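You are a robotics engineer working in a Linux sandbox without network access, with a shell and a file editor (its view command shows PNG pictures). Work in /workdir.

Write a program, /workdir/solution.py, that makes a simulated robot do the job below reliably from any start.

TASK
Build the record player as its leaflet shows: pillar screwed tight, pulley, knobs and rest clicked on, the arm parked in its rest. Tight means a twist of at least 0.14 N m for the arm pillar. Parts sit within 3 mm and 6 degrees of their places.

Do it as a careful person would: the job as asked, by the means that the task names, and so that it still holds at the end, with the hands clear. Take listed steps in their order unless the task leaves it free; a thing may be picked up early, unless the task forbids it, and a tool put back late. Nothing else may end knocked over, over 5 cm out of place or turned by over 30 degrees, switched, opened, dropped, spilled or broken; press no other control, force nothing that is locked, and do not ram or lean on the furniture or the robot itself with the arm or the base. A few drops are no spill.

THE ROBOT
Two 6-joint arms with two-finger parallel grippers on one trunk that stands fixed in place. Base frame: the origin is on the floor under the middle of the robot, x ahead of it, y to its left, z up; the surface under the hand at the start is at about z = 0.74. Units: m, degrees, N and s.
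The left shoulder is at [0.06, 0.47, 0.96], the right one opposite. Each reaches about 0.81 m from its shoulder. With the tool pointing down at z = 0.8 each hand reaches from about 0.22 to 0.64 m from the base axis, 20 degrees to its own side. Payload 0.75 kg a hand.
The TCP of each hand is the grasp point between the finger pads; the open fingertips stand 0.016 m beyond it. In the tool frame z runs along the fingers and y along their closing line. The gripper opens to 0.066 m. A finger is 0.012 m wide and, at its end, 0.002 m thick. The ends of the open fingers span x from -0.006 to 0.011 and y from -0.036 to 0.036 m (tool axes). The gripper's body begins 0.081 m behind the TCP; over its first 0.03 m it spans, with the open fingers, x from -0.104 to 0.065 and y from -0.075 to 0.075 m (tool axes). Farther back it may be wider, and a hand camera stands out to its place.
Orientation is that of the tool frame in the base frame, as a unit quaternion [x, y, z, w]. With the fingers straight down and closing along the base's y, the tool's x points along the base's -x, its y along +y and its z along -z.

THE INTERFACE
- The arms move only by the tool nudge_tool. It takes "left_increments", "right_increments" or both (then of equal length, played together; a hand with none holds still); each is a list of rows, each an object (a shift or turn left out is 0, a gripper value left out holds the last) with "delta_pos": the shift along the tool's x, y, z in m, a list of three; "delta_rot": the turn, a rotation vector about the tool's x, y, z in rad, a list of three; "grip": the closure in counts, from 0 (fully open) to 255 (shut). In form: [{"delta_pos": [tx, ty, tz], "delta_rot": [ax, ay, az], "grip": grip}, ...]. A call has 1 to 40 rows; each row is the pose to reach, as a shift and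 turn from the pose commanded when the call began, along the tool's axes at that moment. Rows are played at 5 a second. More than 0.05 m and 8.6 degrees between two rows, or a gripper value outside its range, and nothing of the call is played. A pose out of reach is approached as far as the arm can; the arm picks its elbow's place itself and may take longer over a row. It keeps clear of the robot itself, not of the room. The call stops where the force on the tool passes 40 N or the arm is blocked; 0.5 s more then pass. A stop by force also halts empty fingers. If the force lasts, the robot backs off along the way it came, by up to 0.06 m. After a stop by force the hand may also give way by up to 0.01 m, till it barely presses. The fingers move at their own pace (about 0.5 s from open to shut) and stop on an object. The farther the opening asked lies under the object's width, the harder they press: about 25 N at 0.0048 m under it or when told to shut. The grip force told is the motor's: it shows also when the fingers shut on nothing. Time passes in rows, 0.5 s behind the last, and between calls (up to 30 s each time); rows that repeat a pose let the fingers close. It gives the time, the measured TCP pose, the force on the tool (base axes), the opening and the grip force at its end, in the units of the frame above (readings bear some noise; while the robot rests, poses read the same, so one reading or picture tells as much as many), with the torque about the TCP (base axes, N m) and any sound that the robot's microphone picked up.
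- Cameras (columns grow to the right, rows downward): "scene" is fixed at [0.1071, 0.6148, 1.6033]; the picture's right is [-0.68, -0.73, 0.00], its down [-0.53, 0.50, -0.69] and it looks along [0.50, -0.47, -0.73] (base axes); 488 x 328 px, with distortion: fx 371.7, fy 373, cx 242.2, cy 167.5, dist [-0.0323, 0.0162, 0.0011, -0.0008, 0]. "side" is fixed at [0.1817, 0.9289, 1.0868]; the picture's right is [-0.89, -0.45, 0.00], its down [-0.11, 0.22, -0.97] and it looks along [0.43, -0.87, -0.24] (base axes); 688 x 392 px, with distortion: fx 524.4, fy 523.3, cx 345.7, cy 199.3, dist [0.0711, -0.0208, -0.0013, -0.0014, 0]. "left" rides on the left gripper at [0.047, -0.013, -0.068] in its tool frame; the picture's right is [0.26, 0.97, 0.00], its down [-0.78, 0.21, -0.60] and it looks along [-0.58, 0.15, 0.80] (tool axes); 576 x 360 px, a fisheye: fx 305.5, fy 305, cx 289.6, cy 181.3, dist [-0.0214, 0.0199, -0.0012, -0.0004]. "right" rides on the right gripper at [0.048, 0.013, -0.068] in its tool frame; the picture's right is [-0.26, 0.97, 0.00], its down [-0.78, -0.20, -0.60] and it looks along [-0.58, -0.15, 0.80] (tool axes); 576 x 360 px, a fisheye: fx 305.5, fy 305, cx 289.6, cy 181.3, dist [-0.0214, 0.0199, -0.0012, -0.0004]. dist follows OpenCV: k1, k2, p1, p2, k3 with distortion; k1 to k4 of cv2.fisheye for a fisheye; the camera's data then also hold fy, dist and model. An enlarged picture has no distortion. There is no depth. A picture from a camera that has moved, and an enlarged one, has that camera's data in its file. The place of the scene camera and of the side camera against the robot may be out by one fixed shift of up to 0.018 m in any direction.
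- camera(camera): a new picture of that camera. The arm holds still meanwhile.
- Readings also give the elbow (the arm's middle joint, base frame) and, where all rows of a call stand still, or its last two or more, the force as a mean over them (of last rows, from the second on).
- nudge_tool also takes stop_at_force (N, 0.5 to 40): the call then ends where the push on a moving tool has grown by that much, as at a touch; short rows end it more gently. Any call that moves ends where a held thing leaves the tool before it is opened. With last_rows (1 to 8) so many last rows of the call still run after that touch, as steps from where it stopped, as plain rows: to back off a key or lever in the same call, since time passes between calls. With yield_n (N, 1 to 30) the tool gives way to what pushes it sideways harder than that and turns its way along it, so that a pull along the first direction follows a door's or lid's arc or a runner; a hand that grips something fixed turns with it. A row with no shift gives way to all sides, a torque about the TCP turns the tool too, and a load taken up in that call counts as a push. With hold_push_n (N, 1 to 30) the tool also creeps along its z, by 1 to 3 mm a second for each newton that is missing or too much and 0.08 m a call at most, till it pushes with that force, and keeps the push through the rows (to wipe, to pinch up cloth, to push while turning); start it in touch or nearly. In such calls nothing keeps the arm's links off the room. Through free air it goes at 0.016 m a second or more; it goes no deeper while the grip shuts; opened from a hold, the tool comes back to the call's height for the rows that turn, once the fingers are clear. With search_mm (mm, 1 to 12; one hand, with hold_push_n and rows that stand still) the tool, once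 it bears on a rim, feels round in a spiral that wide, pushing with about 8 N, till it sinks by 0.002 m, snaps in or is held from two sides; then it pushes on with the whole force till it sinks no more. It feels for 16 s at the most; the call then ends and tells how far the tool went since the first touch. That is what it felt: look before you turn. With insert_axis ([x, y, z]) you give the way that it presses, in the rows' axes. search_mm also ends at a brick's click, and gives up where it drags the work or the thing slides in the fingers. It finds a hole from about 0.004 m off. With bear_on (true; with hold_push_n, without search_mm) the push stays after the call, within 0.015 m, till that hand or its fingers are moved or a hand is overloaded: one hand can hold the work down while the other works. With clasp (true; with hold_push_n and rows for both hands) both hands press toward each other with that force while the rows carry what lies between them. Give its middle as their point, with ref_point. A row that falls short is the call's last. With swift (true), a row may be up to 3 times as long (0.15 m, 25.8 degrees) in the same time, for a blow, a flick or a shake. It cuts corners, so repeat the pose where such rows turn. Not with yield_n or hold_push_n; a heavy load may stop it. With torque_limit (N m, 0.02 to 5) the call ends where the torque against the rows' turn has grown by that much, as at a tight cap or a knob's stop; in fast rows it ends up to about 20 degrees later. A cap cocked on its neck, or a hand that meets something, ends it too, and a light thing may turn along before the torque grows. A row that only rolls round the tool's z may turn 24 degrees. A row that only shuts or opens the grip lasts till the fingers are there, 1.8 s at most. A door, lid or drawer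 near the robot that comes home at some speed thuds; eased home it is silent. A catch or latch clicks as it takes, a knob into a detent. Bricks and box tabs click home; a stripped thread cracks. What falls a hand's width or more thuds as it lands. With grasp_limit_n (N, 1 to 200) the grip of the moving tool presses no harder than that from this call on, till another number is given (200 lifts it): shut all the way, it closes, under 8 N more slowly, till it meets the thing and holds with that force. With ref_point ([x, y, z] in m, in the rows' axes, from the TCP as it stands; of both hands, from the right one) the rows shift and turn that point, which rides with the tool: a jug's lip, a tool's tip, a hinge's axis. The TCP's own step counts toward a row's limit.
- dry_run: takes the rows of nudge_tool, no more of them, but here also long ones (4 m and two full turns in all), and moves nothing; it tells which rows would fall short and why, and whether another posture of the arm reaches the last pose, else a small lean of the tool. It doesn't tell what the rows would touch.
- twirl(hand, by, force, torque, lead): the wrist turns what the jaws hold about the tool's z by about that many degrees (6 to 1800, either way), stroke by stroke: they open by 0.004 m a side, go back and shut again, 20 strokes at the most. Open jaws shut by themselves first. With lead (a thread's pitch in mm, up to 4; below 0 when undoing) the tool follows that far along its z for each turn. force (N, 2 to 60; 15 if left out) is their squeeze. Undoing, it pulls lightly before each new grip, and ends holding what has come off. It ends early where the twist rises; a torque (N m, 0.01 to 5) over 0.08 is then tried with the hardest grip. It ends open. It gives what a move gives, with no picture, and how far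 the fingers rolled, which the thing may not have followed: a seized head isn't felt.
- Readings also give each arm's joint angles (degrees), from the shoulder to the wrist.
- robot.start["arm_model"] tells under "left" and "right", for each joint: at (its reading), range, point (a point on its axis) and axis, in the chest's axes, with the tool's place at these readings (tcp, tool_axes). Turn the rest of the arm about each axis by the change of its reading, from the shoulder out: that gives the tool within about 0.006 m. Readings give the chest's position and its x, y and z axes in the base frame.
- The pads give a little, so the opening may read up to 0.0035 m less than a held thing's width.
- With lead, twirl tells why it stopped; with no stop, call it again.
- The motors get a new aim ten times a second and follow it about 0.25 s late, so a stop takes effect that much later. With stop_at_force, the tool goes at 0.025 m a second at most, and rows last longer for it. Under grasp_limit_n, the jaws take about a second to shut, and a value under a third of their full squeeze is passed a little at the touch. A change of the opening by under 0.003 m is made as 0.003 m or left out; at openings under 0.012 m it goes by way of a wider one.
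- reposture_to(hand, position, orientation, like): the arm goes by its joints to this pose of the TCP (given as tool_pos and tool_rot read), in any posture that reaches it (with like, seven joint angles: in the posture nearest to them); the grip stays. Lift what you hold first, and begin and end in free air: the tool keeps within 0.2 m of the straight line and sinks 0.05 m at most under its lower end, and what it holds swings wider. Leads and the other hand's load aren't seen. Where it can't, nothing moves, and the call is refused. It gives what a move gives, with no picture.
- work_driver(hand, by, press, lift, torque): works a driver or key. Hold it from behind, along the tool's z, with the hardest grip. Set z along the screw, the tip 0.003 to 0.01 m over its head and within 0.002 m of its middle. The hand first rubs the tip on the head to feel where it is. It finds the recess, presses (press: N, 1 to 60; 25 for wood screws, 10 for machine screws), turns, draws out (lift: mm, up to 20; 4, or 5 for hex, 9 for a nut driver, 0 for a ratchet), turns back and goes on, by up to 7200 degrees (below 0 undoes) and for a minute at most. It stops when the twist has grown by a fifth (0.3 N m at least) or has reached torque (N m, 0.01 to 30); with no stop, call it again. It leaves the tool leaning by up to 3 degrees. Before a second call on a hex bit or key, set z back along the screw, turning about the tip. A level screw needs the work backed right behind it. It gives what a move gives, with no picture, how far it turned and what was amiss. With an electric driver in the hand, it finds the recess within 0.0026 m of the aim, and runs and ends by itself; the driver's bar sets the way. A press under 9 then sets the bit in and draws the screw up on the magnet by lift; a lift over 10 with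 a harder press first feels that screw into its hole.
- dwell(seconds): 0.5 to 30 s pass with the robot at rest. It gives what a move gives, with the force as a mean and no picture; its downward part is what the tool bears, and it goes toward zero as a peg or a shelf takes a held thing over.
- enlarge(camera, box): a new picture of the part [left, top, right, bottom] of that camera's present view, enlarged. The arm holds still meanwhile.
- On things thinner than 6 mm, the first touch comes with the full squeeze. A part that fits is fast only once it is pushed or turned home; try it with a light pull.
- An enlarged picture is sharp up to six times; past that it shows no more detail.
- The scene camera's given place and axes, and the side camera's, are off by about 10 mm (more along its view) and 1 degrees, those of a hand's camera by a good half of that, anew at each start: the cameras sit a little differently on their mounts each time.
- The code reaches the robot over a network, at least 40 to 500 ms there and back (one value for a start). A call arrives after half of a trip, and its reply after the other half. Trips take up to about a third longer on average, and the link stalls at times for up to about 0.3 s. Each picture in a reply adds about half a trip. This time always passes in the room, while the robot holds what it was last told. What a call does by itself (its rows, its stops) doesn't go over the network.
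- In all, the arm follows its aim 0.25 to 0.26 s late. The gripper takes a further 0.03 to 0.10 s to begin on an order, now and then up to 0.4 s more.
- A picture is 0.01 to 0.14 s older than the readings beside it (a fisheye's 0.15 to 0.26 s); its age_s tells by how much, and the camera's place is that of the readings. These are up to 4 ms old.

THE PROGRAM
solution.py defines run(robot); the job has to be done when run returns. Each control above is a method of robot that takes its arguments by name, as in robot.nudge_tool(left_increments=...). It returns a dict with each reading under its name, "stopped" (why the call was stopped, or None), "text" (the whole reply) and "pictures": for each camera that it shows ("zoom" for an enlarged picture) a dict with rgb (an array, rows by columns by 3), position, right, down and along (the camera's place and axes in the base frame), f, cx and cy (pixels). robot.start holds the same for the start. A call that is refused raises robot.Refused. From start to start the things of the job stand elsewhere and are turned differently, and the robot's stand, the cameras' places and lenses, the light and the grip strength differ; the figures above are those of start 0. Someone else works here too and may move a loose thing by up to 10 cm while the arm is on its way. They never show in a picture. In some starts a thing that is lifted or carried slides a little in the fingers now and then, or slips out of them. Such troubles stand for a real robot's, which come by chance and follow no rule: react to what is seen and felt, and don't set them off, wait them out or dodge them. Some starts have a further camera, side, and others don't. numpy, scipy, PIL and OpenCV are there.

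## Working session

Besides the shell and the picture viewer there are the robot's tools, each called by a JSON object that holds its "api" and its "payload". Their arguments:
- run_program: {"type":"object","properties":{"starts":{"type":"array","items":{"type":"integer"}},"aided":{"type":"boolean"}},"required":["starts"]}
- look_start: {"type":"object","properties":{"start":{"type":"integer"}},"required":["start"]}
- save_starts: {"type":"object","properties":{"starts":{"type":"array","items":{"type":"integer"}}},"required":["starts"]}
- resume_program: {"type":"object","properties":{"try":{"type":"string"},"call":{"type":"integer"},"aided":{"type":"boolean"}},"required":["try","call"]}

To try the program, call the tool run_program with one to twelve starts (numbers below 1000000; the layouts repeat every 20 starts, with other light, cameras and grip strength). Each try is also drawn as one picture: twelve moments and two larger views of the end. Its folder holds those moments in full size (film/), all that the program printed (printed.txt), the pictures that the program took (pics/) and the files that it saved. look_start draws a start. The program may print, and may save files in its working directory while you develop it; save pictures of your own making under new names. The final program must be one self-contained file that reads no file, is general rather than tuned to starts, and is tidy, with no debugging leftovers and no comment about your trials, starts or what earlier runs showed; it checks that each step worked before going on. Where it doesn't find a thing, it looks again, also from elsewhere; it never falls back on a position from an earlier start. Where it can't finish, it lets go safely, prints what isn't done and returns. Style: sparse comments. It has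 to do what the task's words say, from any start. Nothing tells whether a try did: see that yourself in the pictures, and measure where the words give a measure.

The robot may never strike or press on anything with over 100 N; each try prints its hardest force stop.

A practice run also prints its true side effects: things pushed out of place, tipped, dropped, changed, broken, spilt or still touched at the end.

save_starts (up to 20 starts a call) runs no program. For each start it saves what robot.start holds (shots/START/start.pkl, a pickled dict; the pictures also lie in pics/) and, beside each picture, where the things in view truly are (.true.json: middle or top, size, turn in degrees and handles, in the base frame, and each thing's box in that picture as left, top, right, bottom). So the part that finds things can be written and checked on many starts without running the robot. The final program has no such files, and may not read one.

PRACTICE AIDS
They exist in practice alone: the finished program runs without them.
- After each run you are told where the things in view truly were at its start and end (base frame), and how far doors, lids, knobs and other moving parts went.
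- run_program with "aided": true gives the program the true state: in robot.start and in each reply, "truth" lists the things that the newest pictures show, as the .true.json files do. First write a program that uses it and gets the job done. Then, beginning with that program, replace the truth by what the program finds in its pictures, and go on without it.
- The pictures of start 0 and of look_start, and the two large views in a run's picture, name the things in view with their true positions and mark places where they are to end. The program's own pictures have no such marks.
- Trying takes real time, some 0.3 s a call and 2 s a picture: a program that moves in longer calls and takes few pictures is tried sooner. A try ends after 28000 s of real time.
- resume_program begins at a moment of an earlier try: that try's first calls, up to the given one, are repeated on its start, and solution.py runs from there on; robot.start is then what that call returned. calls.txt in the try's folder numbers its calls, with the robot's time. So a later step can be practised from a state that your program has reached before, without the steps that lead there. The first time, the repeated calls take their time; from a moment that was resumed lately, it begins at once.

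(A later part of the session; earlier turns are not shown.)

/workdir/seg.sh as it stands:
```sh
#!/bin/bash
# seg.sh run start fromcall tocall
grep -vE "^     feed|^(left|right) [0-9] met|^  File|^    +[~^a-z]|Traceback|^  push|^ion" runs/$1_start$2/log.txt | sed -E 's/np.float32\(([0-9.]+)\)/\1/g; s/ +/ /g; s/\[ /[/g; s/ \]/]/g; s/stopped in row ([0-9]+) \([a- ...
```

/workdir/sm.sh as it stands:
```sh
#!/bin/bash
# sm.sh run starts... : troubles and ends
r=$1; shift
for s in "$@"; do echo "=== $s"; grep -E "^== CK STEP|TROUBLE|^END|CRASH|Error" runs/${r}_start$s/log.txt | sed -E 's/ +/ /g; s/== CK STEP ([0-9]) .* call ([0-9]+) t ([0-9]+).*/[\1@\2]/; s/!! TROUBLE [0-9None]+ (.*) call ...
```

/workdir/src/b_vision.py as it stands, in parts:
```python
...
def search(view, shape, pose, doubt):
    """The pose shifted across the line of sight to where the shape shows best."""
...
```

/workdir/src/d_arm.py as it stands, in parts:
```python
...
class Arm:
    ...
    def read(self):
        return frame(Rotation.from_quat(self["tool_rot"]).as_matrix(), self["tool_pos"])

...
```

```bash
cd /workdir; ./seg.sh 034 184 341 491 | cut -c1-140; echo; ./seg.sh 034 184 734 790 | cut -c1-140; echo ======; ./seg.sh 034 186 439 500| cut -c1-140
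```

```text
== CK STEP 3 knob call 341 t 749
locate platter 0.89 [-2. -0.8 0.1] [-0. 0. -0.] [66, 67]
plan platter left goal cost 0.3 4.4 0.0 w38/46 tilt 30 30
pregrasp met 0.76 [-0.4 -1.2 0.4] [-0.2 -0.2 0.] 68
at grasp True [0.1 0.7 -0.1] [-0.3 -1.1 -0.]
held met 0.82 [0.2 -0.5 0.6] [-0.3 0.3 0.1] w 0.0371 69
== CK picked call 358 t 784
held met 0.82 [0.6 -0.1 0.9] [0.8 0.3 -0.5] w 0.0369 70
plinth met 0.96 (0.96 0.95) [-0. 3.2 -0.7] [-0.1 -0.1 0.1] [71]
aim met 0.45 [-2.4 -0.4 0.7] [1.2 -2.1 0.7] [-0. -0. -0.] [72, 73]
held met 0.82 [-0.1 0. 0.2] [0. -0.2 -0.] w 0.0369 74
plinth met 0.49 (0.49 0.46) [-0. -0.4 -1.] [-0.1 0.2 -0.1] [75]
aim met 0.50 [0.1 0.4 -0.5] [-0.4 -0.1 -0.5] [-0. 0. -0.] [76, 77]
 fed left 13.7 side [-1.5 1. 0.] ang 0.6 F [0.4 -0.8 6.5] T [0.05 0.03 0.] w 0.0369 heard: snap 382
 stirred left 13.6 side [-0.5 -0.1 0.] ang 0.3 F [0. 1.3 2.4] T [-0.03 0.05 -0.02] w 0.0369 heard: snap 383
 stirred left 13.6 side [-0.4 -0.9 -0.] ang 0.2 F [-2.5 3.4 4.6] T [-0.05 -0.01 -0.01] w 0.0369 heard: snap 384
 fed left 13.9 side [-2.3 2.3 0.] ang 0.9 F [1. -1.9 4.1] T [-0.2 -0.12 -0.02] w 0.0369 heard: snap 392
 stirred left 12.9 side [0.4 3.1 0.] ang 0.6 F [-0.1 -0.7 0.7] T [0.1 0.15 0.] w 0.0369 heard: snap 393
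 stirred left 5.4 side [3.7 2. -0.] ang 0.6 F [-4. 2.2 -4.3] T [-0.16 -0.16 -0.02] w 0.0369 heard: snap 394
 fed left 13.5 side [-0.6 -0. 0.] ang 0.3 F [2. -0.6 4.5] T [0.14 0.06 0.] w 0.0369 heard: snap 404
 stirred left 13.8 side [-0.6 -0.9 0.] ang 0.6 F [-0.1 1.7 2.1] T [-0.01 -0.06 0.01] w 0.0369 heard: snap 405
 stirred left 13.7 side [0. -0.1 -0.] ang 0.4 F [1.4 -1.2 4.7] T [0.08 0.08 0.02] w 0.0369 heard: snap 406
 fed left 8.3 side [4. 1.9 -0.] ang 0.4 F [-2.4 0.8 -2.7] T [-0.01 0.01 0.01] w 0.0369 heard: snap 417
!! TROUBLE 4 the platter does not go onto its place call 418 /k_fit.py", line 180, in mount
== CK trouble call 418 t 891
find plinth met 0.17 [148.7 2. -3.4] [1. 0.4 0.4] 78
find plinth met 0.75 [1.8 -2.6 -1.5] [0.2 -0.7 0.2] 79
find plinth met 0.58 [1.8 -2.3 2.] [0.2 0.1 0.2] 80
locate platter 0.87 [-0.3 1.7 0.2] [3.6 0. 0.] [81, 82]
plan platter right goal cost 0.1 1.0 0.0 w38/46 tilt 15 15
pregrasp met 0.82 [0.1 0.1 0.3] [0.1 0.2 0.] 83
at grasp True [2.6 1. -0.5] [-0.4 -0.2 -0.2]
held met 0.81 [-0.4 -0.4 0.6] [0.6 -0.2 0.1] w 0.0369 84
== CK picked call 458 t 966
held met 0.82 [-0.2 -0.2 0.4] [0.2 -0.2 0.1] w 0.0369 85
plinth met 0.31 (0.31 0.31) [0.4 0.4 0.1] [0.2 0.1 -0.1] [86]
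aim met 0.75 [-0.3 -0.9 0.6] [1. 0. 0.6] [-0. -0. 0.] [87, 88]
 fed left 9.8 side [-0.6 0.2 0.] ang 0.4 F [0.2 0.7 -1.1] T [0. 0.06 0.02] w 0.0369 474
== CK entered call 474 t 989
locate platter 0.87 [0.1 0.4 -0.2] [0.3 -0.1 -0.] [89, 90]
plinth met 0.54 (0.54 0.54) [1. 0.1 0.4] [-0.1 -0.1 -0.] [91]
SEAT platter short -0.3 beside 0.0 0.2 deg [-0. 0. -0.3]
== CK STEP 4 platter call 491 t 1016

== CK STEP 6 arm rest call 734 t 1523
locate tone arm 0.82 [0.5 1.4 1.] [3.9 -26.7 1.9] [125, 126]
plan tone arm right stage [0.488 -0.186 0.824] z0 cost 3.4 2.6 1.5 w8/21 tilt 24 62
pregrasp met 0.78 [-0.2 0. -0.9] [0.4 1.5 -0.1] 127
at grasp True [-0.8 0.9 -0.5] [1.3 -1.1 0.1]
held met 0.75 [2. -0.3 0.6] [0.9 2.6 0.1] w 0.0067 128
!! TROUBLE 7 STOP r5 the held thing left th call 751 e_room.py", line 29, in ensure
== CK trouble call 751 t 1566
find plinth met 0.82 [0.3 0.6 0.4] [0.1 0. 0.] 129
grey [(' arm', 0.83, 2)]
 found tone arm [626.5 -322.7 754.6] tilt 90 0.83 130
locate tone arm 0.82 [-0. -0.2 -0.6] [0.1 -0.9 0.2] [131, 132]
locate tone arm 0.83 [0.2 0.1 -0.2] [-0. 0. -0.1] [133, 134]
plan tone arm right stage [0.546 -0.403 0.76] z90 cost 1.0 0.8 6.4 w8/16 tilt 6 6
pregrasp met 0.86 [-0.6 0.4 -0.4] [0.2 1. -0.5] 135
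at grasp False [-0.7 0.1 -1.6] [-0.1 -0. 0.2]
held met 0.94 [0.3 -0.4 -0.6] [0.3 0.5 0.1] w 0.0067 136
held met 0.90 [-0.1 0.1 -0.4] [-0. 1.4 0.2] w 0.0067 137
== CK staged call 794 t 1663
======
== CK STEP 5 pillar call 439 t 800
locate arm rest 0.84 [0.2 -0.3 0.] [-0.4 -0.2 -1.1] [90, 91]
plan arm rest right stage [0.45 0.03 0.749] z0 cost 1.1 1.5 1.6 w14/22 tilt 37 53
pregrasp met 0.88 [-0.9 1.3 -0.2] [0.7 0.9 2.2] 92
at grasp True [-1.4 -1. -0.4] [1.4 0.3 -0.2]
held met 0.88 [1.4 -0. 0.5] [-0.8 -0.6 -0.6] w 0.0129 93
!! TROUBLE 6 STOP r11 the held thing left th call 458 e_room.py", line 29, in ensure
== CK trouble call 458 t 839
find plinth met 0.72 [0.2 0.8 0.] [-0. 0.1 0.2] 94
black [('rest', 0.74, 2)]
 found arm rest [567.6 -156. 758.5] tilt 90 0.74 95
locate arm rest 0.82 [1.5 -2.5 0.1] [-0. 0.2 -3.4] [96, 97]
locate arm rest 0.82 [0.1 0.1 0.1] [0.1 -0.1 0.2] [98, 99]
plan arm rest right stage [0.466 -0.166 0.757] z90 cost 0.5 0.1 5.2 w14/22 tilt 4 0
pregrasp met 0.87 [0.4 -0.5 -0.4] [-0.6 -0.6 -0.7] 100
at grasp True [-0.1 0.2 -0.] [1. -0. -0.]
held met 0.85 [-0.4 -0. 0.1] [-0.8 -0.9 0.3] w 0.0129 101
held met 0.87 [0. 0.1 -0.] [-0.2 -0.3 -0.2] w 0.0129 102
== CK staged call 500 t 924
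```

```bash
cd /workdir; cat > dev/clicks.py <<'EOF'
import sys,glob,re
for d in sorted(sum([glob.glob(f'/workdir/runs/{r}_start*') for r in sys.argv[1:]],[])):
    try: lines=open(d+'/log.txt').read().splitlines()
    except: continue
    out=[];cur=[];part=''
    for l in lines+['x']:
        if l.startswith('plan '): part=l.split()[1]+('R' if 'rest' in l else '')
        if l.startswith('  push'): cur.append(l)
        elif cur and not l.startswith('     feed'):
            if part in('pulley','knob','armR'):
                m=re.search(r'push (\d+) left (\S+) side \[(.*?)\] ang (\S+) F \[(.*?)\].* w (\S+)',cur[-1])
                F=[float(x) for x in m[5].split()]; s=[float(x) for x in m[3].split()]
                out.append('%s%s:%s/%.0f%s'%(part[0],'P' if float(m[6])<0.003 else '',m[1],F[2],'' if 'snap' in cur[-1] else '!(l%s s%.1f)'%(m[2],(s[0]**2+s[1]**2)**.5)))
            cur=[]
    print(d[-12:].replace('_start','_'),' '.join(out))
EOF
python dev/clicks.py 031 032 034
```

```text
031_140 p:25/22 k:17/19 k:21/21 a:13/16
031_141 p:17/18 k:21/19 k:13/14 a:21/19
031_143 p:17/16 k:17/17 k:17/15
031_148 p:25/22 k:21/20 k:17/16 a:17/18
031_149 p:25/21!(l-5.2 s0.4) pP:21/22 k:13/14!(l-4.1 s3.4) kP:6/11 k:17/15 a:21/20
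031_157 p:25/20!(l-6.2 s3.2) p:21/19
031_158 p:17/16 k:17/18 k:13/14 a:9/11
031_159 p:25/21!(l-4.8 s1.2) pP:25/24 k:17/17 k:17/19 a:17/20
032_145 p:9/11 k:17/18 k:13/15 a:21/21
032_150 p:21/18!(l-3.5 s2.7) pP:37/5!(l1.5 s4.8) pP:41/40!(l1.6 s2.9) pP:21/22 k:17/18 k:13/16 a:17/19
032_151 p:13/16 k:17/19 k:13/15 a:21/23
032_152 p:21/18!(l-7.5 s4.7) pP:13/16 k:4/2!(l-3.2 s2.5) kP:17/15 k:21/20 a:9/14
032_161 
032_163 p:17/17 k:21/22 k:17/16 a:13/16
032_177 p:21/19 k:13/16 k:21/19 a:13/12
032_178 p:17/17 k:17/19 k:25/18 a:21/21
034_181 p:25/20 k:13/14 k:9/13 a:21/24
034_184 p:13/14 k:21/20 k:17/16 a:17/19
034_185 p:17/18 k:17/19 k:17/20 a:13/17
034_186 p:17/16 k:13/17 k:17/17 a:21/17
034_187 p:21/14!(l-6.0 s6.0) pP:21/21 k:17/18 k:21/19 a:9/7
034_188 p:13/14 k:25/22 k:13/13 a:13/15
034_189 p:13/14 k:13/14!(l-3.9 s3.6) kP:17/17 k:13/17 a:21/18
034_191 p:21/17!(l-3.2 s1.8) pP:13/17 k:9/11 k:17/20 a:21/20!(l-3.9 s6.8) a:9/9
```

```bash
cd /workdir; ./seg.sh 034 191 251 345 | grep -v "^plinth met" | cut -c1-130; echo; ./seg.sh 034 191 560 876 | grep -vE "stirred" | sed -E 's/ T \[.*\] w/ w/; s/heard: snap//' | cut -c1-130
```

```text
== CK STEP 2 knob call 251 t 497
PULL 3 gain 4.8 [-39.8 5. 1.] left [-77.6 23.2] 13 deg [] 
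pregrasp met 0.79 [-0.4 1.7 -0.1] [-0.1 0.8 0.2] 56
at grasp True [-1.9 -0.1 -0.5] [-0.6 -0.2 0.1]
drawn None asked [-66.8 18. 0.] got [-64.7 24.6 -2.] skew 1 tilt 0 F [6.4 2.2 -8.9] w 0.0163 264
find plinth met 0.64 [3.3 3.4 0.8] [0.1 0.1 5.7] 57
moved [-22.9 -54.2 0.8] [0.1 0.1 16.2]
== CK drawn call 269 t 523
locate knob 0.78 [-4.7 3.7 -1.2] [-0.1 0.3 -0.] [58, 59]
plan knob left goal cost 0.0 0.0 0.0 w22/30 tilt 1 0
pregrasp met 0.92 [0.8 -0.2 1.] [-0. -0.5 0.] 60
at grasp False [0.6 1. -16.7] [-0.1 -0. 0.]
!! TROUBLE 3 the fingers are blocked call 279 j_hands.py", line 23, in seize
== CK trouble call 279 t 546
find plinth met 0.63 [0.2 0.6 0.3] [0. -0. -0.] 61
locate knob 0.78 [0.7 -0.2 1.] [-0.1 -0.1 -0.] [62, 63]
plan knob left goal cost 0.0 0.0 0.0 w22/30 tilt 1 0
pregrasp met 0.92 [-0.2 0. 0.1] [0.1 -0.3 -0.] 64
at grasp False [-0.1 -1.5 -2.3] [0.2 -0.5 -0.4]
held met 0.83 [-0.1 0. 0.2] [-0.4 0.1 0.] w 0.0205 65
== CK picked call 298 t 580
held met 0.84 [-0.1 0.1 0.2] [0.3 -0.1 0.] w 0.0205 66
aim met 0.75 [0.1 -0.3 -0.8] [0.3 0.1 -0.8] [0. -0. -0.] [68, 69]
 fed left 6.0 side [0.1 0.1 0.] ang 0.2 F [-1. 0.2 1.9] T [0.08 0.11 0.01] w 0.0205 heard: snap 314
== CK entered call 314 t 597
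== CK STEP 3 knob call 325 t 611
locate platter 0.30 [-25.8 0.6 -1.4] [0. 0.8 0.] [70, 71]
!! TROUBLE 4 the platter is no longer there call 329 _eyes.py", line 241, in locate
== CK trouble call 329 t 618
find plinth met 0.64 [-0.3 -1. -0.1] [-0. -0.1 0.] 72
brown [('tter', 0.81, 2)]
 found platter [516.1 392.3 769.6] tilt 0 0.81 73
locate platter 0.82 [-0.3 -0.1 -0.4] [0.3 0.5 0.] [74, 75]
plan platter left goal cost 0.0 0.0 0.0 w38/46 tilt 0 0
pregrasp met 0.85 [0.1 0.5 -0.2] [-0.1 -0.3 0.] 76
at grasp True [-0.5 -0.6 -0.5] [-0.1 -0.2 -0.]
held met 0.88 [-0. -0.1 -0.] [-0.1 -0.4 -0.] w 0.0372 77
== CK picked call 352 t 659

== CK staged call 575 t 1078
locate arm rest 0.63 [0.2 0.2 -1.4] [1.1 -0.5 -179.] [120, 121]
plan arm rest left goal cost 0.0 0.0 0.0 w14/22 tilt 0 0
pregrasp met 0.56 [-0.1 0.8 2.9] [-0.1 0. -0.6] 122
at grasp True [-0.9 -0.8 -0.5] [0.2 -0.2 -0.2]
held met 0.64 [-5.9 -0.2 -1.4] [-0.9 -26. 0.6] w 0.0129 123
== CK picked call 592 t 1108
held met 0.72 [0.6 -0.1 0.2] [0.1 0.4 -0.2] w 0.0129 124
plinth met 0.59 (0.59 0.59) [0.6 -0.6 0.1] [-0.2 -0.1 -0.2] [125]
aim met 0.70 [0.3 0.2 -0.4] [-0.1 0.4 -0.3] [0. 0. 0.] [126, 127]
 fed left 4.2 side [-0.4 0.1 0.] ang 0.1 F [-1.7 1.2 0.3] w 0.0129 608
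== CK entered call 608 t 1127
locate arm rest 0.71 [-0.7 17.4 23.] [108.1 1.9 2.7] [128, 129]
plinth met 0.59 (0.59 0.59) [-0.2 0.3 0.] [0.2 -0. 0.2] [130]
SEAT arm rest short -10.0 beside 10.8 107.1 deg [0.6 -11.2 19.7]
!! TROUBLE 6 the arm rest is not home call 626 rc/k_fit.py", line 223, in fit
== CK trouble call 626 t 1149
find plinth met 0.61 [-0.2 -1. 0.4] [-0. 0.1 -0.1] 131
locate arm rest 0.71 [0.7 -0.4 -0.2] [-0.6 -0.2 8.6] [132, 133]
plan arm rest left stage [0.4 0.348 0.756] z90 cost 0.2 0.5 5.0 w14/22 tilt 13 8
pregrasp met 0.81 [-0.2 1. -0.6] [-0.6 -0. -6.] 134
at grasp True [-1.1 -1.5 0.6] [-4.3 2.2 0.]
held met 0.76 [0.8 0.1 -0.8] [0.5 -1.1 -1.1] w 0.0129 135
held met 0.72 [0.1 -0.6 0.9] [-1.3 -3.1 0.5] w 0.0129 136
== CK staged call 656 t 1205
locate arm rest 0.73 [0.2 -2.6 0.1] [0.3 -0.3 0.2] [137, 138]
plan arm rest left stage [0.525 0.345 0.749] z0 cost 0.7 1.3 1.5 w14/22 tilt 38 53
pregrasp met 0.78 [0.7 -0.7 -0.7] [0.6 0.2 3.2] 139
at grasp False [-0.2 -0.3 -0.3] [0.1 0.5 0.2]
held met 0.85 [0.2 0.2 -1.] [1. 3.1 -0.2] w 0.0129 140
held met 0.83 [-0. -0.1 0.1] [0.4 0. 0.4] w 0.0129 141
== CK staged call 687 t 1252
locate arm rest 0.71 [0.1 -0. 0.] [-0.6 0.2 -177.1] [142, 143]
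plan arm rest left goal cost 0.0 0.0 0.0 w14/22 tilt 0 0
pregrasp met 0.66 [0.1 0. -0.7] [0.7 0.1 0.1] 144
at grasp True [-1.1 0.3 -0.7] [0. -0.7 0.]
held met 0.78 [-0.5 0.1 0.5] [-0.3 0.9 0.3] w 0.0129 145
== CK picked call 704 t 1283
held met 0.72 [0.8 -0.5 0.6] [0.2 -1. -0.5] w 0.0129 146
plinth met 0.68 (0.57 0.68) [-0.2 2.6 -0.6] [-0.4 -0.1 -0.1] [147]
aim met 0.69 [-0. -0.1 -0.4] [0.1 -0. -0.3] [-0. 0. 0.] [148, 149]
 fed left 8.9 side [-0.4 -1. 0.] ang 0.2 F [-3. 2.7 5.3] w 0.0129 718
 fed left 8.9 side [-1. -0.6 0.] ang 0.1 F [-2.9 2.7 6.3] w 0.0129 728
 fed left 8.8 side [-0.1 -0.3 0.] ang 0.2 F [0.8 -0.8 8.] w 0.0129 738
 fed left 8.9 side [0.9 1.4 -0.] ang 0.3 F [-3.6 3.1 7.3] w 0.0129 748
held met 0.73 [0. -0. -0.1] [0.3 0. 0.2] w 0.0129 150
plinth met 0.69 (0.69 0.69) [0.3 0. 0.1] [-0.1 -0. -0.1] [151]
aim met 0.68 [0. 0. -0.8] [-0. 0. -0.8] [-0. 0. 0.] [152, 153]
 fed left 9.1 side [-0.5 -0.1 0.] ang 0.1 F [-0.4 0.3 6.6] w 0.0129 767
 fed left 9.3 side [-1.4 0.3 0.] ang 0.3 F [-2. 1.9 8.6] w 0.0129 778
 fed left 9.3 side [-0.7 -1.1 0.] ang 0.2 F [0. 0.7 12.9] w 0.0129 788
 fed left 9.2 side [0.7 0.4 -0.] ang 0.2 F [0.5 -1.3 5.7] w 0.0129 797
!! TROUBLE 6 the arm rest does not go onto its place call 800 /k_fit.py", line 180, in mount
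== CK trouble call 800 t 1444
find plinth met 0.62 [-0.3 -2.5 0.6] [0.5 0.2 0.2] 154
locate arm rest 0.60 [1.1 0.2 -3.5] [1.3 0.5 -0.4] [155, 156]
plan arm rest left goal cost 0.0 0.0 0.0 w14/22 tilt 0 0
locate arm rest 0.65 [-0.8 -0.6 1.1] [-0.1 -0. 2.] [157, 158]
plan arm rest left goal cost 0.0 0.0 0.0 w14/22 tilt 0 0
pregrasp met 0.71 [0. -0.2 0.5] [-0.3 0.4 -0.5] 159
at grasp True [0.2 -0.1 0.2] [0.2 -0.2 -0.]
held met 0.69 [0.8 -0.3 0.3] [-0.3 0.1 -0.6] w 0.0129 160
== CK picked call 837 t 1519
held met 0.76 [0.1 -0.1 -0.2] [0. -0.8 0.1] w 0.0129 161
plinth met 0.65 (0.65 0.65) [0.2 0.4 -0.9] [0.1 -0.4 0.3] [162]
aim met 0.64 [0.2 0.1 0.8] [0. 0.2 0.7] [-0. -0. 0.] [163, 164]
 fed left 6.9 side [-0.7 0.8 -0.] ang 0.5 F [-0.7 -0.4 7.6] w 0.0129 854
 fed left 6.9 side [-0.8 -0.4 0.] ang 0.1 F [-2.6 1.8 6.3] w 0.0129 866
== CK entered call 868 t 1567
== CK STEP 6 arm rest call 876 t 1578
```

{"api": "run_program", "payload": {"starts": [192,193,197,198,199,212,217,219], "aided": true}}

```text
start 192: the program ran to its end; ended at 1543 s after 936 calls; force stops 0; side effects: none; picture: runs/035_start192/film.png
truly, at the start (base frame, m): player plinth middle [0.672, -0.128, 0.777], turned -5.0 degrees; idler wheel middle [0.415, 0.375, 0.753], turned 46.0 degrees; turntable platter middle [0.623, 0.193, 0.77], turned -96.0 degrees; tone arm middle [0.603, -0.298, 0.76], turned 73.0 degrees; balance weight middle [0.539, -0.412, 0.762], turned -96.0 degrees; pickup head middle [0.413, -0.283, 0.759], turned 64.0 degrees; motor pulley middle [0.521, 0.336, 0.757], turned 74.0 degrees; arm pillar middle [0.637, -0.407, 0.766], turned -28.0 degrees; arm rest middle [0.581, -0.46, 0.757], turned -41.0 degrees; control knob middle [0.435,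 0.173, 0.758], turned -101.0 degrees; control knob middle [0.443, 0.299, 0.758], turned 179.0 degrees; green work board middle [0.543, -0.061, 0.754], turned -96.0 degrees
truly, at the end (base frame, m): player plinth middle [0.398, -0.129, 0.777], turned 2.0 degrees; idler wheel middle [0.324, -0.085, 0.796], turned 112.0 degrees; turntable platter middle [0.356, -0.125, 0.812], turned -127.0 degrees; tone arm middle [0.476, -0.11, 0.828], turned 2.0 degrees; balance weight middle [0.473, -0.05, 0.833], turned 2.0 degrees; pickup head middle [0.479, -0.191, 0.831], turned 3.0 degrees; motor pulley middle [0.325, -0.11, 0.798], turned 53.0 degrees; arm pillar middle [0.475, -0.071, 0.809], turned -129.0 degrees; arm rest middle [0.477, -0.148, 0.816], turned 4.0 degrees; control knob middle [0.295, -0.208, 0.797], turned -144.0 degrees; control knob middle [0.43, -0.203, 0.8], turned 90.0 degrees
The record player is built.

start 193: the program ran to its end; ended at 1484 s after 786 calls; force stops 0; side effects: none; picture: runs/035_start193/film.png
truly, at the start (base frame, m): player plinth middle [0.566, -0.003, 0.779], turned 176.0 degrees; idler wheel middle [0.46, 0.317, 0.755], turned 37.0 degrees; turntable platter middle [0.64, 0.25, 0.77], turned -90.0 degrees; tone arm middle [0.714, -0.265, 0.76], turned -114.0 degrees; balance weight middle [0.615, -0.36, 0.762], turned -90.0 degrees; pickup head middle [0.513, -0.245, 0.759], turned 71.0 degrees; motor pulley middle [0.547, 0.402, 0.757], turned -143.0 degrees; arm pillar middle [0.57, -0.249, 0.766], turned 31.0 degrees; arm rest middle [0.442, -0.251, 0.757], turned -134.0 degrees; control knob middle [0.424, 0.146, 0.758], turned -52.0 degrees; control knob middle [0.491, 0.431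, 0.753], turned -162.0 degrees
truly, at the end (base frame, m): player plinth middle [0.364, -0.007, 0.775], turned 165.0 degrees; idler wheel middle [0.419, -0.07, 0.799], turned -67.0 degrees; turntable platter middle [0.4, -0.021, 0.812], turned -138.0 degrees; tone arm middle [0.28, 0.0, 0.82], turned 165.0 degrees; balance weight middle [0.264, -0.057, 0.825], turned 165.0 degrees; pickup head middle [0.302, 0.079, 0.823], turned 166.0 degrees; motor pulley middle [0.426, -0.045, 0.801], turned -172.0 degrees; arm pillar middle [0.271, -0.038, 0.8], turned -81.0 degrees; arm rest middle [0.291, 0.036, 0.808], turned -15.0 degrees; control knob middle [0.485, 0.039, 0.802], turned -60.0 degrees; control knob middle [0.355, 0.075, 0.796], turned 72.0 degrees
Trying again: stopped in row 4 (left hand): the held thing left the tool; the commanded pose is now the measured one
Trying again: the pillar is not home
The record player is built.

start 197: the program ran to its end; ended at 2207 s after 1247 calls; force stops 0; side effects: none; picture: runs/035_start197/film.png
truly, at the start (base frame, m): player plinth middle [0.672, -0.141, 0.777], turned 1.0 degrees; idler wheel middle [0.422, 0.239, 0.755], turned -137.0 degrees; turntable platter middle [0.619, 0.211, 0.77], turned -93.0 degrees; tone arm middle [0.423, -0.144, 0.758], turned -147.0 degrees; balance weight middle [0.561, -0.397, 0.762], turned -93.0 degrees; pickup head middle [0.411, -0.273, 0.759], turned 71.0 degrees; motor pulley middle [0.432, 0.147, 0.757], turned -6.0 degrees; arm pillar middle [0.509, 0.072, 0.766], turned 2.0 degrees; arm rest middle [0.42, -0.072, 0.757], turned -33.0 degrees; control knob middle [0.419, 0.375, 0.758], turned 121.0 degrees; control knob middle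 [0.482, 0.266, 0.758], turned 44.0 degrees; green work board middle [0.55, -0.046, 0.754], turned -93.0 degrees
truly, at the end (base frame, m): player plinth middle [0.358, -0.114, 0.777], turned 6.0 degrees; idler wheel middle [0.281, -0.075, 0.796], turned 120.0 degrees; turntable platter middle [0.316, -0.114, 0.811], turned -135.0 degrees; tone arm middle [0.434, -0.09, 0.829], turned 7.0 degrees; balance weight middle [0.427, -0.031, 0.833], turned 7.0 degrees; pickup head middle [0.443, -0.171, 0.832], turned 7.0 degrees; motor pulley middle [0.284, -0.101, 0.798], turned -78.0 degrees; arm pillar middle [0.43, -0.051, 0.809], turned 163.0 degrees; arm rest middle [0.438, -0.128, 0.816], turned 7.0 degrees; control knob middle [0.395, -0.187, 0.801], turned 33.0 degrees; control knob middle [0.26, -0.201, 0.797], turned 96.0 degrees
Trying again: the plinth does not follow
Trying again: the plinth does not follow
Trying again: the plinth does not follow
Trying again: the plinth does not follow
Trying again: the plinth does not follow
Trying again: the plinth does not follow
Trying again: the plinth does not follow
Trying again: the fingers are blocked
The record player is built.

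start 198: the program ran to its end; ended at 1245 s after 734 calls; force stops 0; side effects: none; picture: runs/035_start198/film.png
truly, at the start (base frame, m): player plinth middle [0.505, -0.055, 0.779], turned -91.0 degrees; idler wheel middle [0.389, 0.418, 0.755], turned -159.0 degrees; turntable platter middle [0.586, 0.252, 0.77], turned -90.0 degrees; tone arm middle [0.508, -0.301, 0.76], turned 166.0 degrees; balance weight middle [0.561, -0.358, 0.762], turned -90.0 degrees; pickup head middle [0.524, -0.463, 0.756], turned -1.0 degrees; motor pulley middle [0.373, -0.077, 0.757], turned 96.0 degrees; arm pillar middle [0.371, 0.055, 0.766], turned -170.0 degrees; arm rest middle [0.561, -0.458, 0.747], turned -96.0 degrees; control knob middle [0.386, 0.187, 0.758], turned 147.0 degrees; control knob middle [0.435, 0.141, 0.758], turned -104.0 degrees; green work board middle [0.531, -0.008, 0.754], turned -90.0 degrees
truly, at the end (base frame, m): player plinth middle [0.482, -0.041, 0.779], turned -103.0 degrees; idler wheel middle [0.543, 0.018, 0.8], turned -126.0 degrees; turntable platter middle [0.495, -0.003, 0.815], turned 165.0 degrees; tone arm middle [0.479, -0.122, 0.829], turned -103.0 degrees; balance weight middle [0.537, -0.136, 0.834], turned -103.0 degrees; pickup head middle [0.4, -0.103, 0.831], turned -103.0 degrees; motor pulley middle [0.518, 0.024, 0.802], turned 98.0 degrees; arm pillar middle [0.517, -0.131, 0.809], turned -41.0 degrees; arm rest middle [0.442, -0.114, 0.816], turned -102.0 degrees; control knob middle [0.401, -0.053, 0.802], turned 74.0 degrees; control knob middle [0.432, 0.079, 0.802], turned -117.0 degrees
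The record player is built.

start 199: the program ran to its end; ended at 1461 s after 826 calls; force stops 0; side effects: none; picture: runs/035_start199/film.png
truly, at the start (base frame, m): player plinth middle [0.454, -0.078, 0.778], turned -178.0 degrees; idler wheel middle [0.585, 0.381, 0.755], turned -152.0 degrees; turntable platter middle [0.59, 0.25, 0.77], turned -90.0 degrees; tone arm middle [0.676, -0.38, 0.756], turned 130.0 degrees; balance weight middle [0.565, -0.36, 0.762], turned -90.0 degrees; pickup head middle [0.468, -0.242, 0.759], turned -87.0 degrees; motor pulley middle [0.376, 0.17, 0.757], turned -108.0 degrees; arm pillar middle [0.323, -0.23, 0.752], turned 106.0 degrees; arm rest middle [0.51, -0.235, 0.757], turned 86.0 degrees; control knob middle [0.454, 0.408, 0.758], turned -70.0 degrees; control knob middle [0.421, 0.291, 0.758], turned 59.0 degrees; green work board middle [0.535, -0.01, 0.754], turned -90.0 degrees
truly, at the end (base frame, m): player plinth middle [0.409, -0.047, 0.778], turned -158.0 degrees; idler wheel middle [0.492, -0.063, 0.801], turned 126.0 degrees; turntable platter middle [0.447, -0.036, 0.814], turned -128.0 degrees; tone arm middle [0.34, -0.092, 0.825], turned -158.0 degrees; balance weight middle [0.362, -0.147, 0.83], turned -157.0 degrees; pickup head middle [0.309, -0.016, 0.826], turned -158.0 degrees; motor pulley middle [0.482, -0.039, 0.803], turned -14.0 degrees; arm pillar middle [0.355, -0.128, 0.806], turned 146.0 degrees; arm rest middle [0.326, -0.057, 0.812], turned 23.0 degrees; control knob middle [0.352, 0.012, 0.798], turned -124.0 degrees; control knob middle [0.477, 0.063, 0.802], turned 37.0 degrees
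The record player is built.

start 212: the program ran to its end; ended at 2595 s after 1520 calls; force stops 1, the hardest at 40 N; side effects: none; picture: runs/035_start212/film.png
truly, at the start (base frame, m): player plinth middle [0.672, -0.129, 0.777], turned -5.0 degrees; idler wheel middle [0.415, 0.375, 0.753], turned 46.0 degrees; turntable platter middle [0.624, 0.193, 0.77], turned -96.0 degrees; tone arm middle [0.603, -0.299, 0.76], turned 73.0 degrees; balance weight middle [0.539, -0.412, 0.762], turned -96.0 degrees; pickup head middle [0.413, -0.283, 0.759], turned 64.0 degrees; motor pulley middle [0.521, 0.335, 0.757], turned 74.0 degrees; arm pillar middle [0.637, -0.408, 0.766], turned -28.0 degrees; arm rest middle [0.581, -0.46, 0.757], turned -41.0 degrees; control knob middle [0.435, 0.173, 0.758], turned -101.0 degrees; control knob middle [0.443, 0.299, 0.758], turned 179.0 degrees; green work board middle [0.543, -0.061, 0.754], turned -96.0 degrees
truly, at the end (base frame, m): player plinth middle [0.406, -0.074, 0.779], turned -57.0 degrees; idler wheel middle [0.406, 0.011, 0.8], turned -132.0 degrees; turntable platter middle [0.388, -0.038, 0.815], turned -108.0 degrees; tone arm middle [0.462, -0.133, 0.829], turned -57.0 degrees; balance weight middle [0.507, -0.091, 0.805], turned -47.0 degrees; pickup head middle [0.41, -0.28, 0.759], turned 64.0 degrees; motor pulley middle [0.384, -0.003, 0.802], turned 87.0 degrees; arm pillar middle [0.496, -0.111, 0.809], turned -70.0 degrees; arm rest middle [0.431, -0.153, 0.816], turned -56.0 degrees; control knob middle [0.285, -0.028, 0.802], turned -68.0 degrees; control knob middle [0.359, -0.141, 0.802], turned -118.0 degrees
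Trying again: the grasp has missed
Trying again: the balance weight is no longer there
Trying again: the tone arm is no longer there
Trying again: there is no way to take the balance weight
Trying again: the balance weight is not home
Trying again: what the hand was to take is not there
Trying again: what the hand was to take is not there
Trying again: what the hand was to take is not there
Trying again: what the hand was to take is not there
Trying again: what the hand was to take is not there
Trying again: what the hand was to take is not there
Trying again: what the hand was to take is not there
Trying again: what the hand was to take is not there
Trying again: what the hand was to take is not there
Trying again: what the hand was to take is not there
Trying again: what the hand was to take is not there
Trying again: what the hand was to take is not there
Not fitted: balance weight, pickup head

start 217: the program ran to its end; ended at 1790 s after 964 calls; force stops 0; side effects: none; picture: runs/035_start217/film.png
truly, at the start (base frame, m): player plinth middle [0.672, -0.141, 0.777], turned 1.0 degrees; idler wheel middle [0.422, 0.239, 0.755], turned -137.0 degrees; turntable platter middle [0.619, 0.211, 0.77], turned -93.0 degrees; tone arm middle [0.423, -0.144, 0.758], turned -147.0 degrees; balance weight middle [0.561, -0.397, 0.762], turned -93.0 degrees; pickup head middle [0.411, -0.273, 0.759], turned 71.0 degrees; motor pulley middle [0.432, 0.147, 0.757], turned -6.0 degrees; arm pillar middle [0.509, 0.072, 0.766], turned 2.0 degrees; arm rest middle [0.42, -0.072, 0.757], turned -33.0 degrees; control knob middle [0.419, 0.375, 0.758], turned 121.0 degrees; control knob middle [0.482, 0.266, 0.758], turned 44.0 degrees;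 green work board middle [0.55, -0.046, 0.754], turned -93.0 degrees
truly, at the end (base frame, m): player plinth middle [0.332, -0.013, 0.775], turned 5.0 degrees; idler wheel middle [0.257, 0.028, 0.792], turned -158.0 degrees; turntable platter middle [0.29, -0.011, 0.808], turned -12.0 degrees; tone arm middle [0.408, 0.009, 0.828], turned 5.0 degrees; balance weight middle [0.403, 0.068, 0.833], turned 5.0 degrees; pickup head middle [0.415, -0.072, 0.831], turned 4.0 degrees; motor pulley middle [0.259, 0.002, 0.794], turned -20.0 degrees; arm pillar middle [0.406, 0.048, 0.808], turned -154.0 degrees; arm rest middle [0.412, -0.028, 0.815], turned 5.0 degrees; control knob middle [0.367, -0.086, 0.798], turned 8.0 degrees; control knob middle [0.233, -0.097, 0.792], turned 3.0 degrees
Trying again: the plinth does not follow
Trying again: the platter does not go onto its place
The record player is built.

start 219: the program ran to its end; ended at 1582 s after 915 calls; force stops 0; side effects: none; picture: runs/035_start219/film.png
truly, at the start (base frame, m): player plinth middle [0.454, -0.078, 0.778], turned -178.0 degrees; idler wheel middle [0.585, 0.381, 0.755], turned -152.0 degrees; turntable platter middle [0.59, 0.25, 0.77], turned -90.0 degrees; tone arm middle [0.676, -0.38, 0.756], turned 130.0 degrees; balance weight middle [0.565, -0.36, 0.762], turned -90.0 degrees; pickup head middle [0.468, -0.242, 0.759], turned -87.0 degrees; motor pulley middle [0.376, 0.17, 0.757], turned -108.0 degrees; arm pillar middle [0.323, -0.23, 0.752], turned 106.0 degrees; arm rest middle [0.51, -0.235, 0.757], turned 86.0 degrees; control knob middle [0.454, 0.408, 0.758], turned -70.0 degrees; control knob middle [0.421, 0.291, 0.758], turned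 59.0 degrees; green work board middle [0.535, -0.01, 0.754], turned -90.0 degrees
truly, at the end (base frame, m): player plinth middle [0.418, -0.05, 0.778], turned -162.0 degrees; idler wheel middle [0.499, -0.073, 0.801], turned 119.0 degrees; turntable platter middle [0.456, -0.043, 0.814], turned -134.0 degrees; tone arm middle [0.345, -0.09, 0.825], turned -162.0 degrees; balance weight middle [0.364, -0.147, 0.83], turned -162.0 degrees; pickup head middle [0.319, -0.012, 0.826], turned -162.0 degrees; motor pulley middle [0.491, -0.048, 0.802], turned -19.0 degrees; arm pillar middle [0.358, -0.127, 0.806], turned -167.0 degrees; arm rest middle [0.334, -0.054, 0.812], turned 18.0 degrees; control knob middle [0.365, 0.013, 0.798], turned -111.0 degrees; control knob middle [0.494, 0.054, 0.802], turned 48.0 degrees
Trying again: what the hand was to take is not there
Trying again: the knob is no longer there
Trying again: the arm rest does not go onto its place
The record player is built.
```

```bash
cd /workdir; ./sm.sh 035 212 | cut -c1-900; grep -n "^== CK STEP 7" runs/035_start212/log.txt
```

```text
=== 212
[0@209] [1@258] [2@299] [3@344] [4@408] !the grasp has missed @473 (clench); [5@538] [6@702] [7@749] !the balance weight is no longer there @818 (locate); !the tone arm is no longer there @901 (locate); [7@1072] !there is no way to take the balance weight @1076 (plan); !the balance weight is not home @1237 (fit); [7@1293] !what the hand was to take is not there @1299 (seize); !what the hand was to take is not there @1335 (seize); !what the hand was to take is not there @1349 (seize); !what the hand was to take is not there @1363 (seize); !what the hand was to take is not there @1377 (seize); !what the hand was to take is not there @1413 (seize); !what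 the hand was to take is not there @1427 (seize); !what the hand was to take is not there @1441 (seize); !what the hand was to take is not there @1455 (seize); !what the hand was to take is not there @1491 (seize); !what the hand was to take
630:== CK STEP 7 tone arm call 749 t 1252 cpu 135 mem 626
918:== CK STEP 7 tone arm call 1072 t 1772 cpu 228 mem 626
1113:== CK STEP 7 tone arm call 1293 t 2110 cpu 281 mem 626
```

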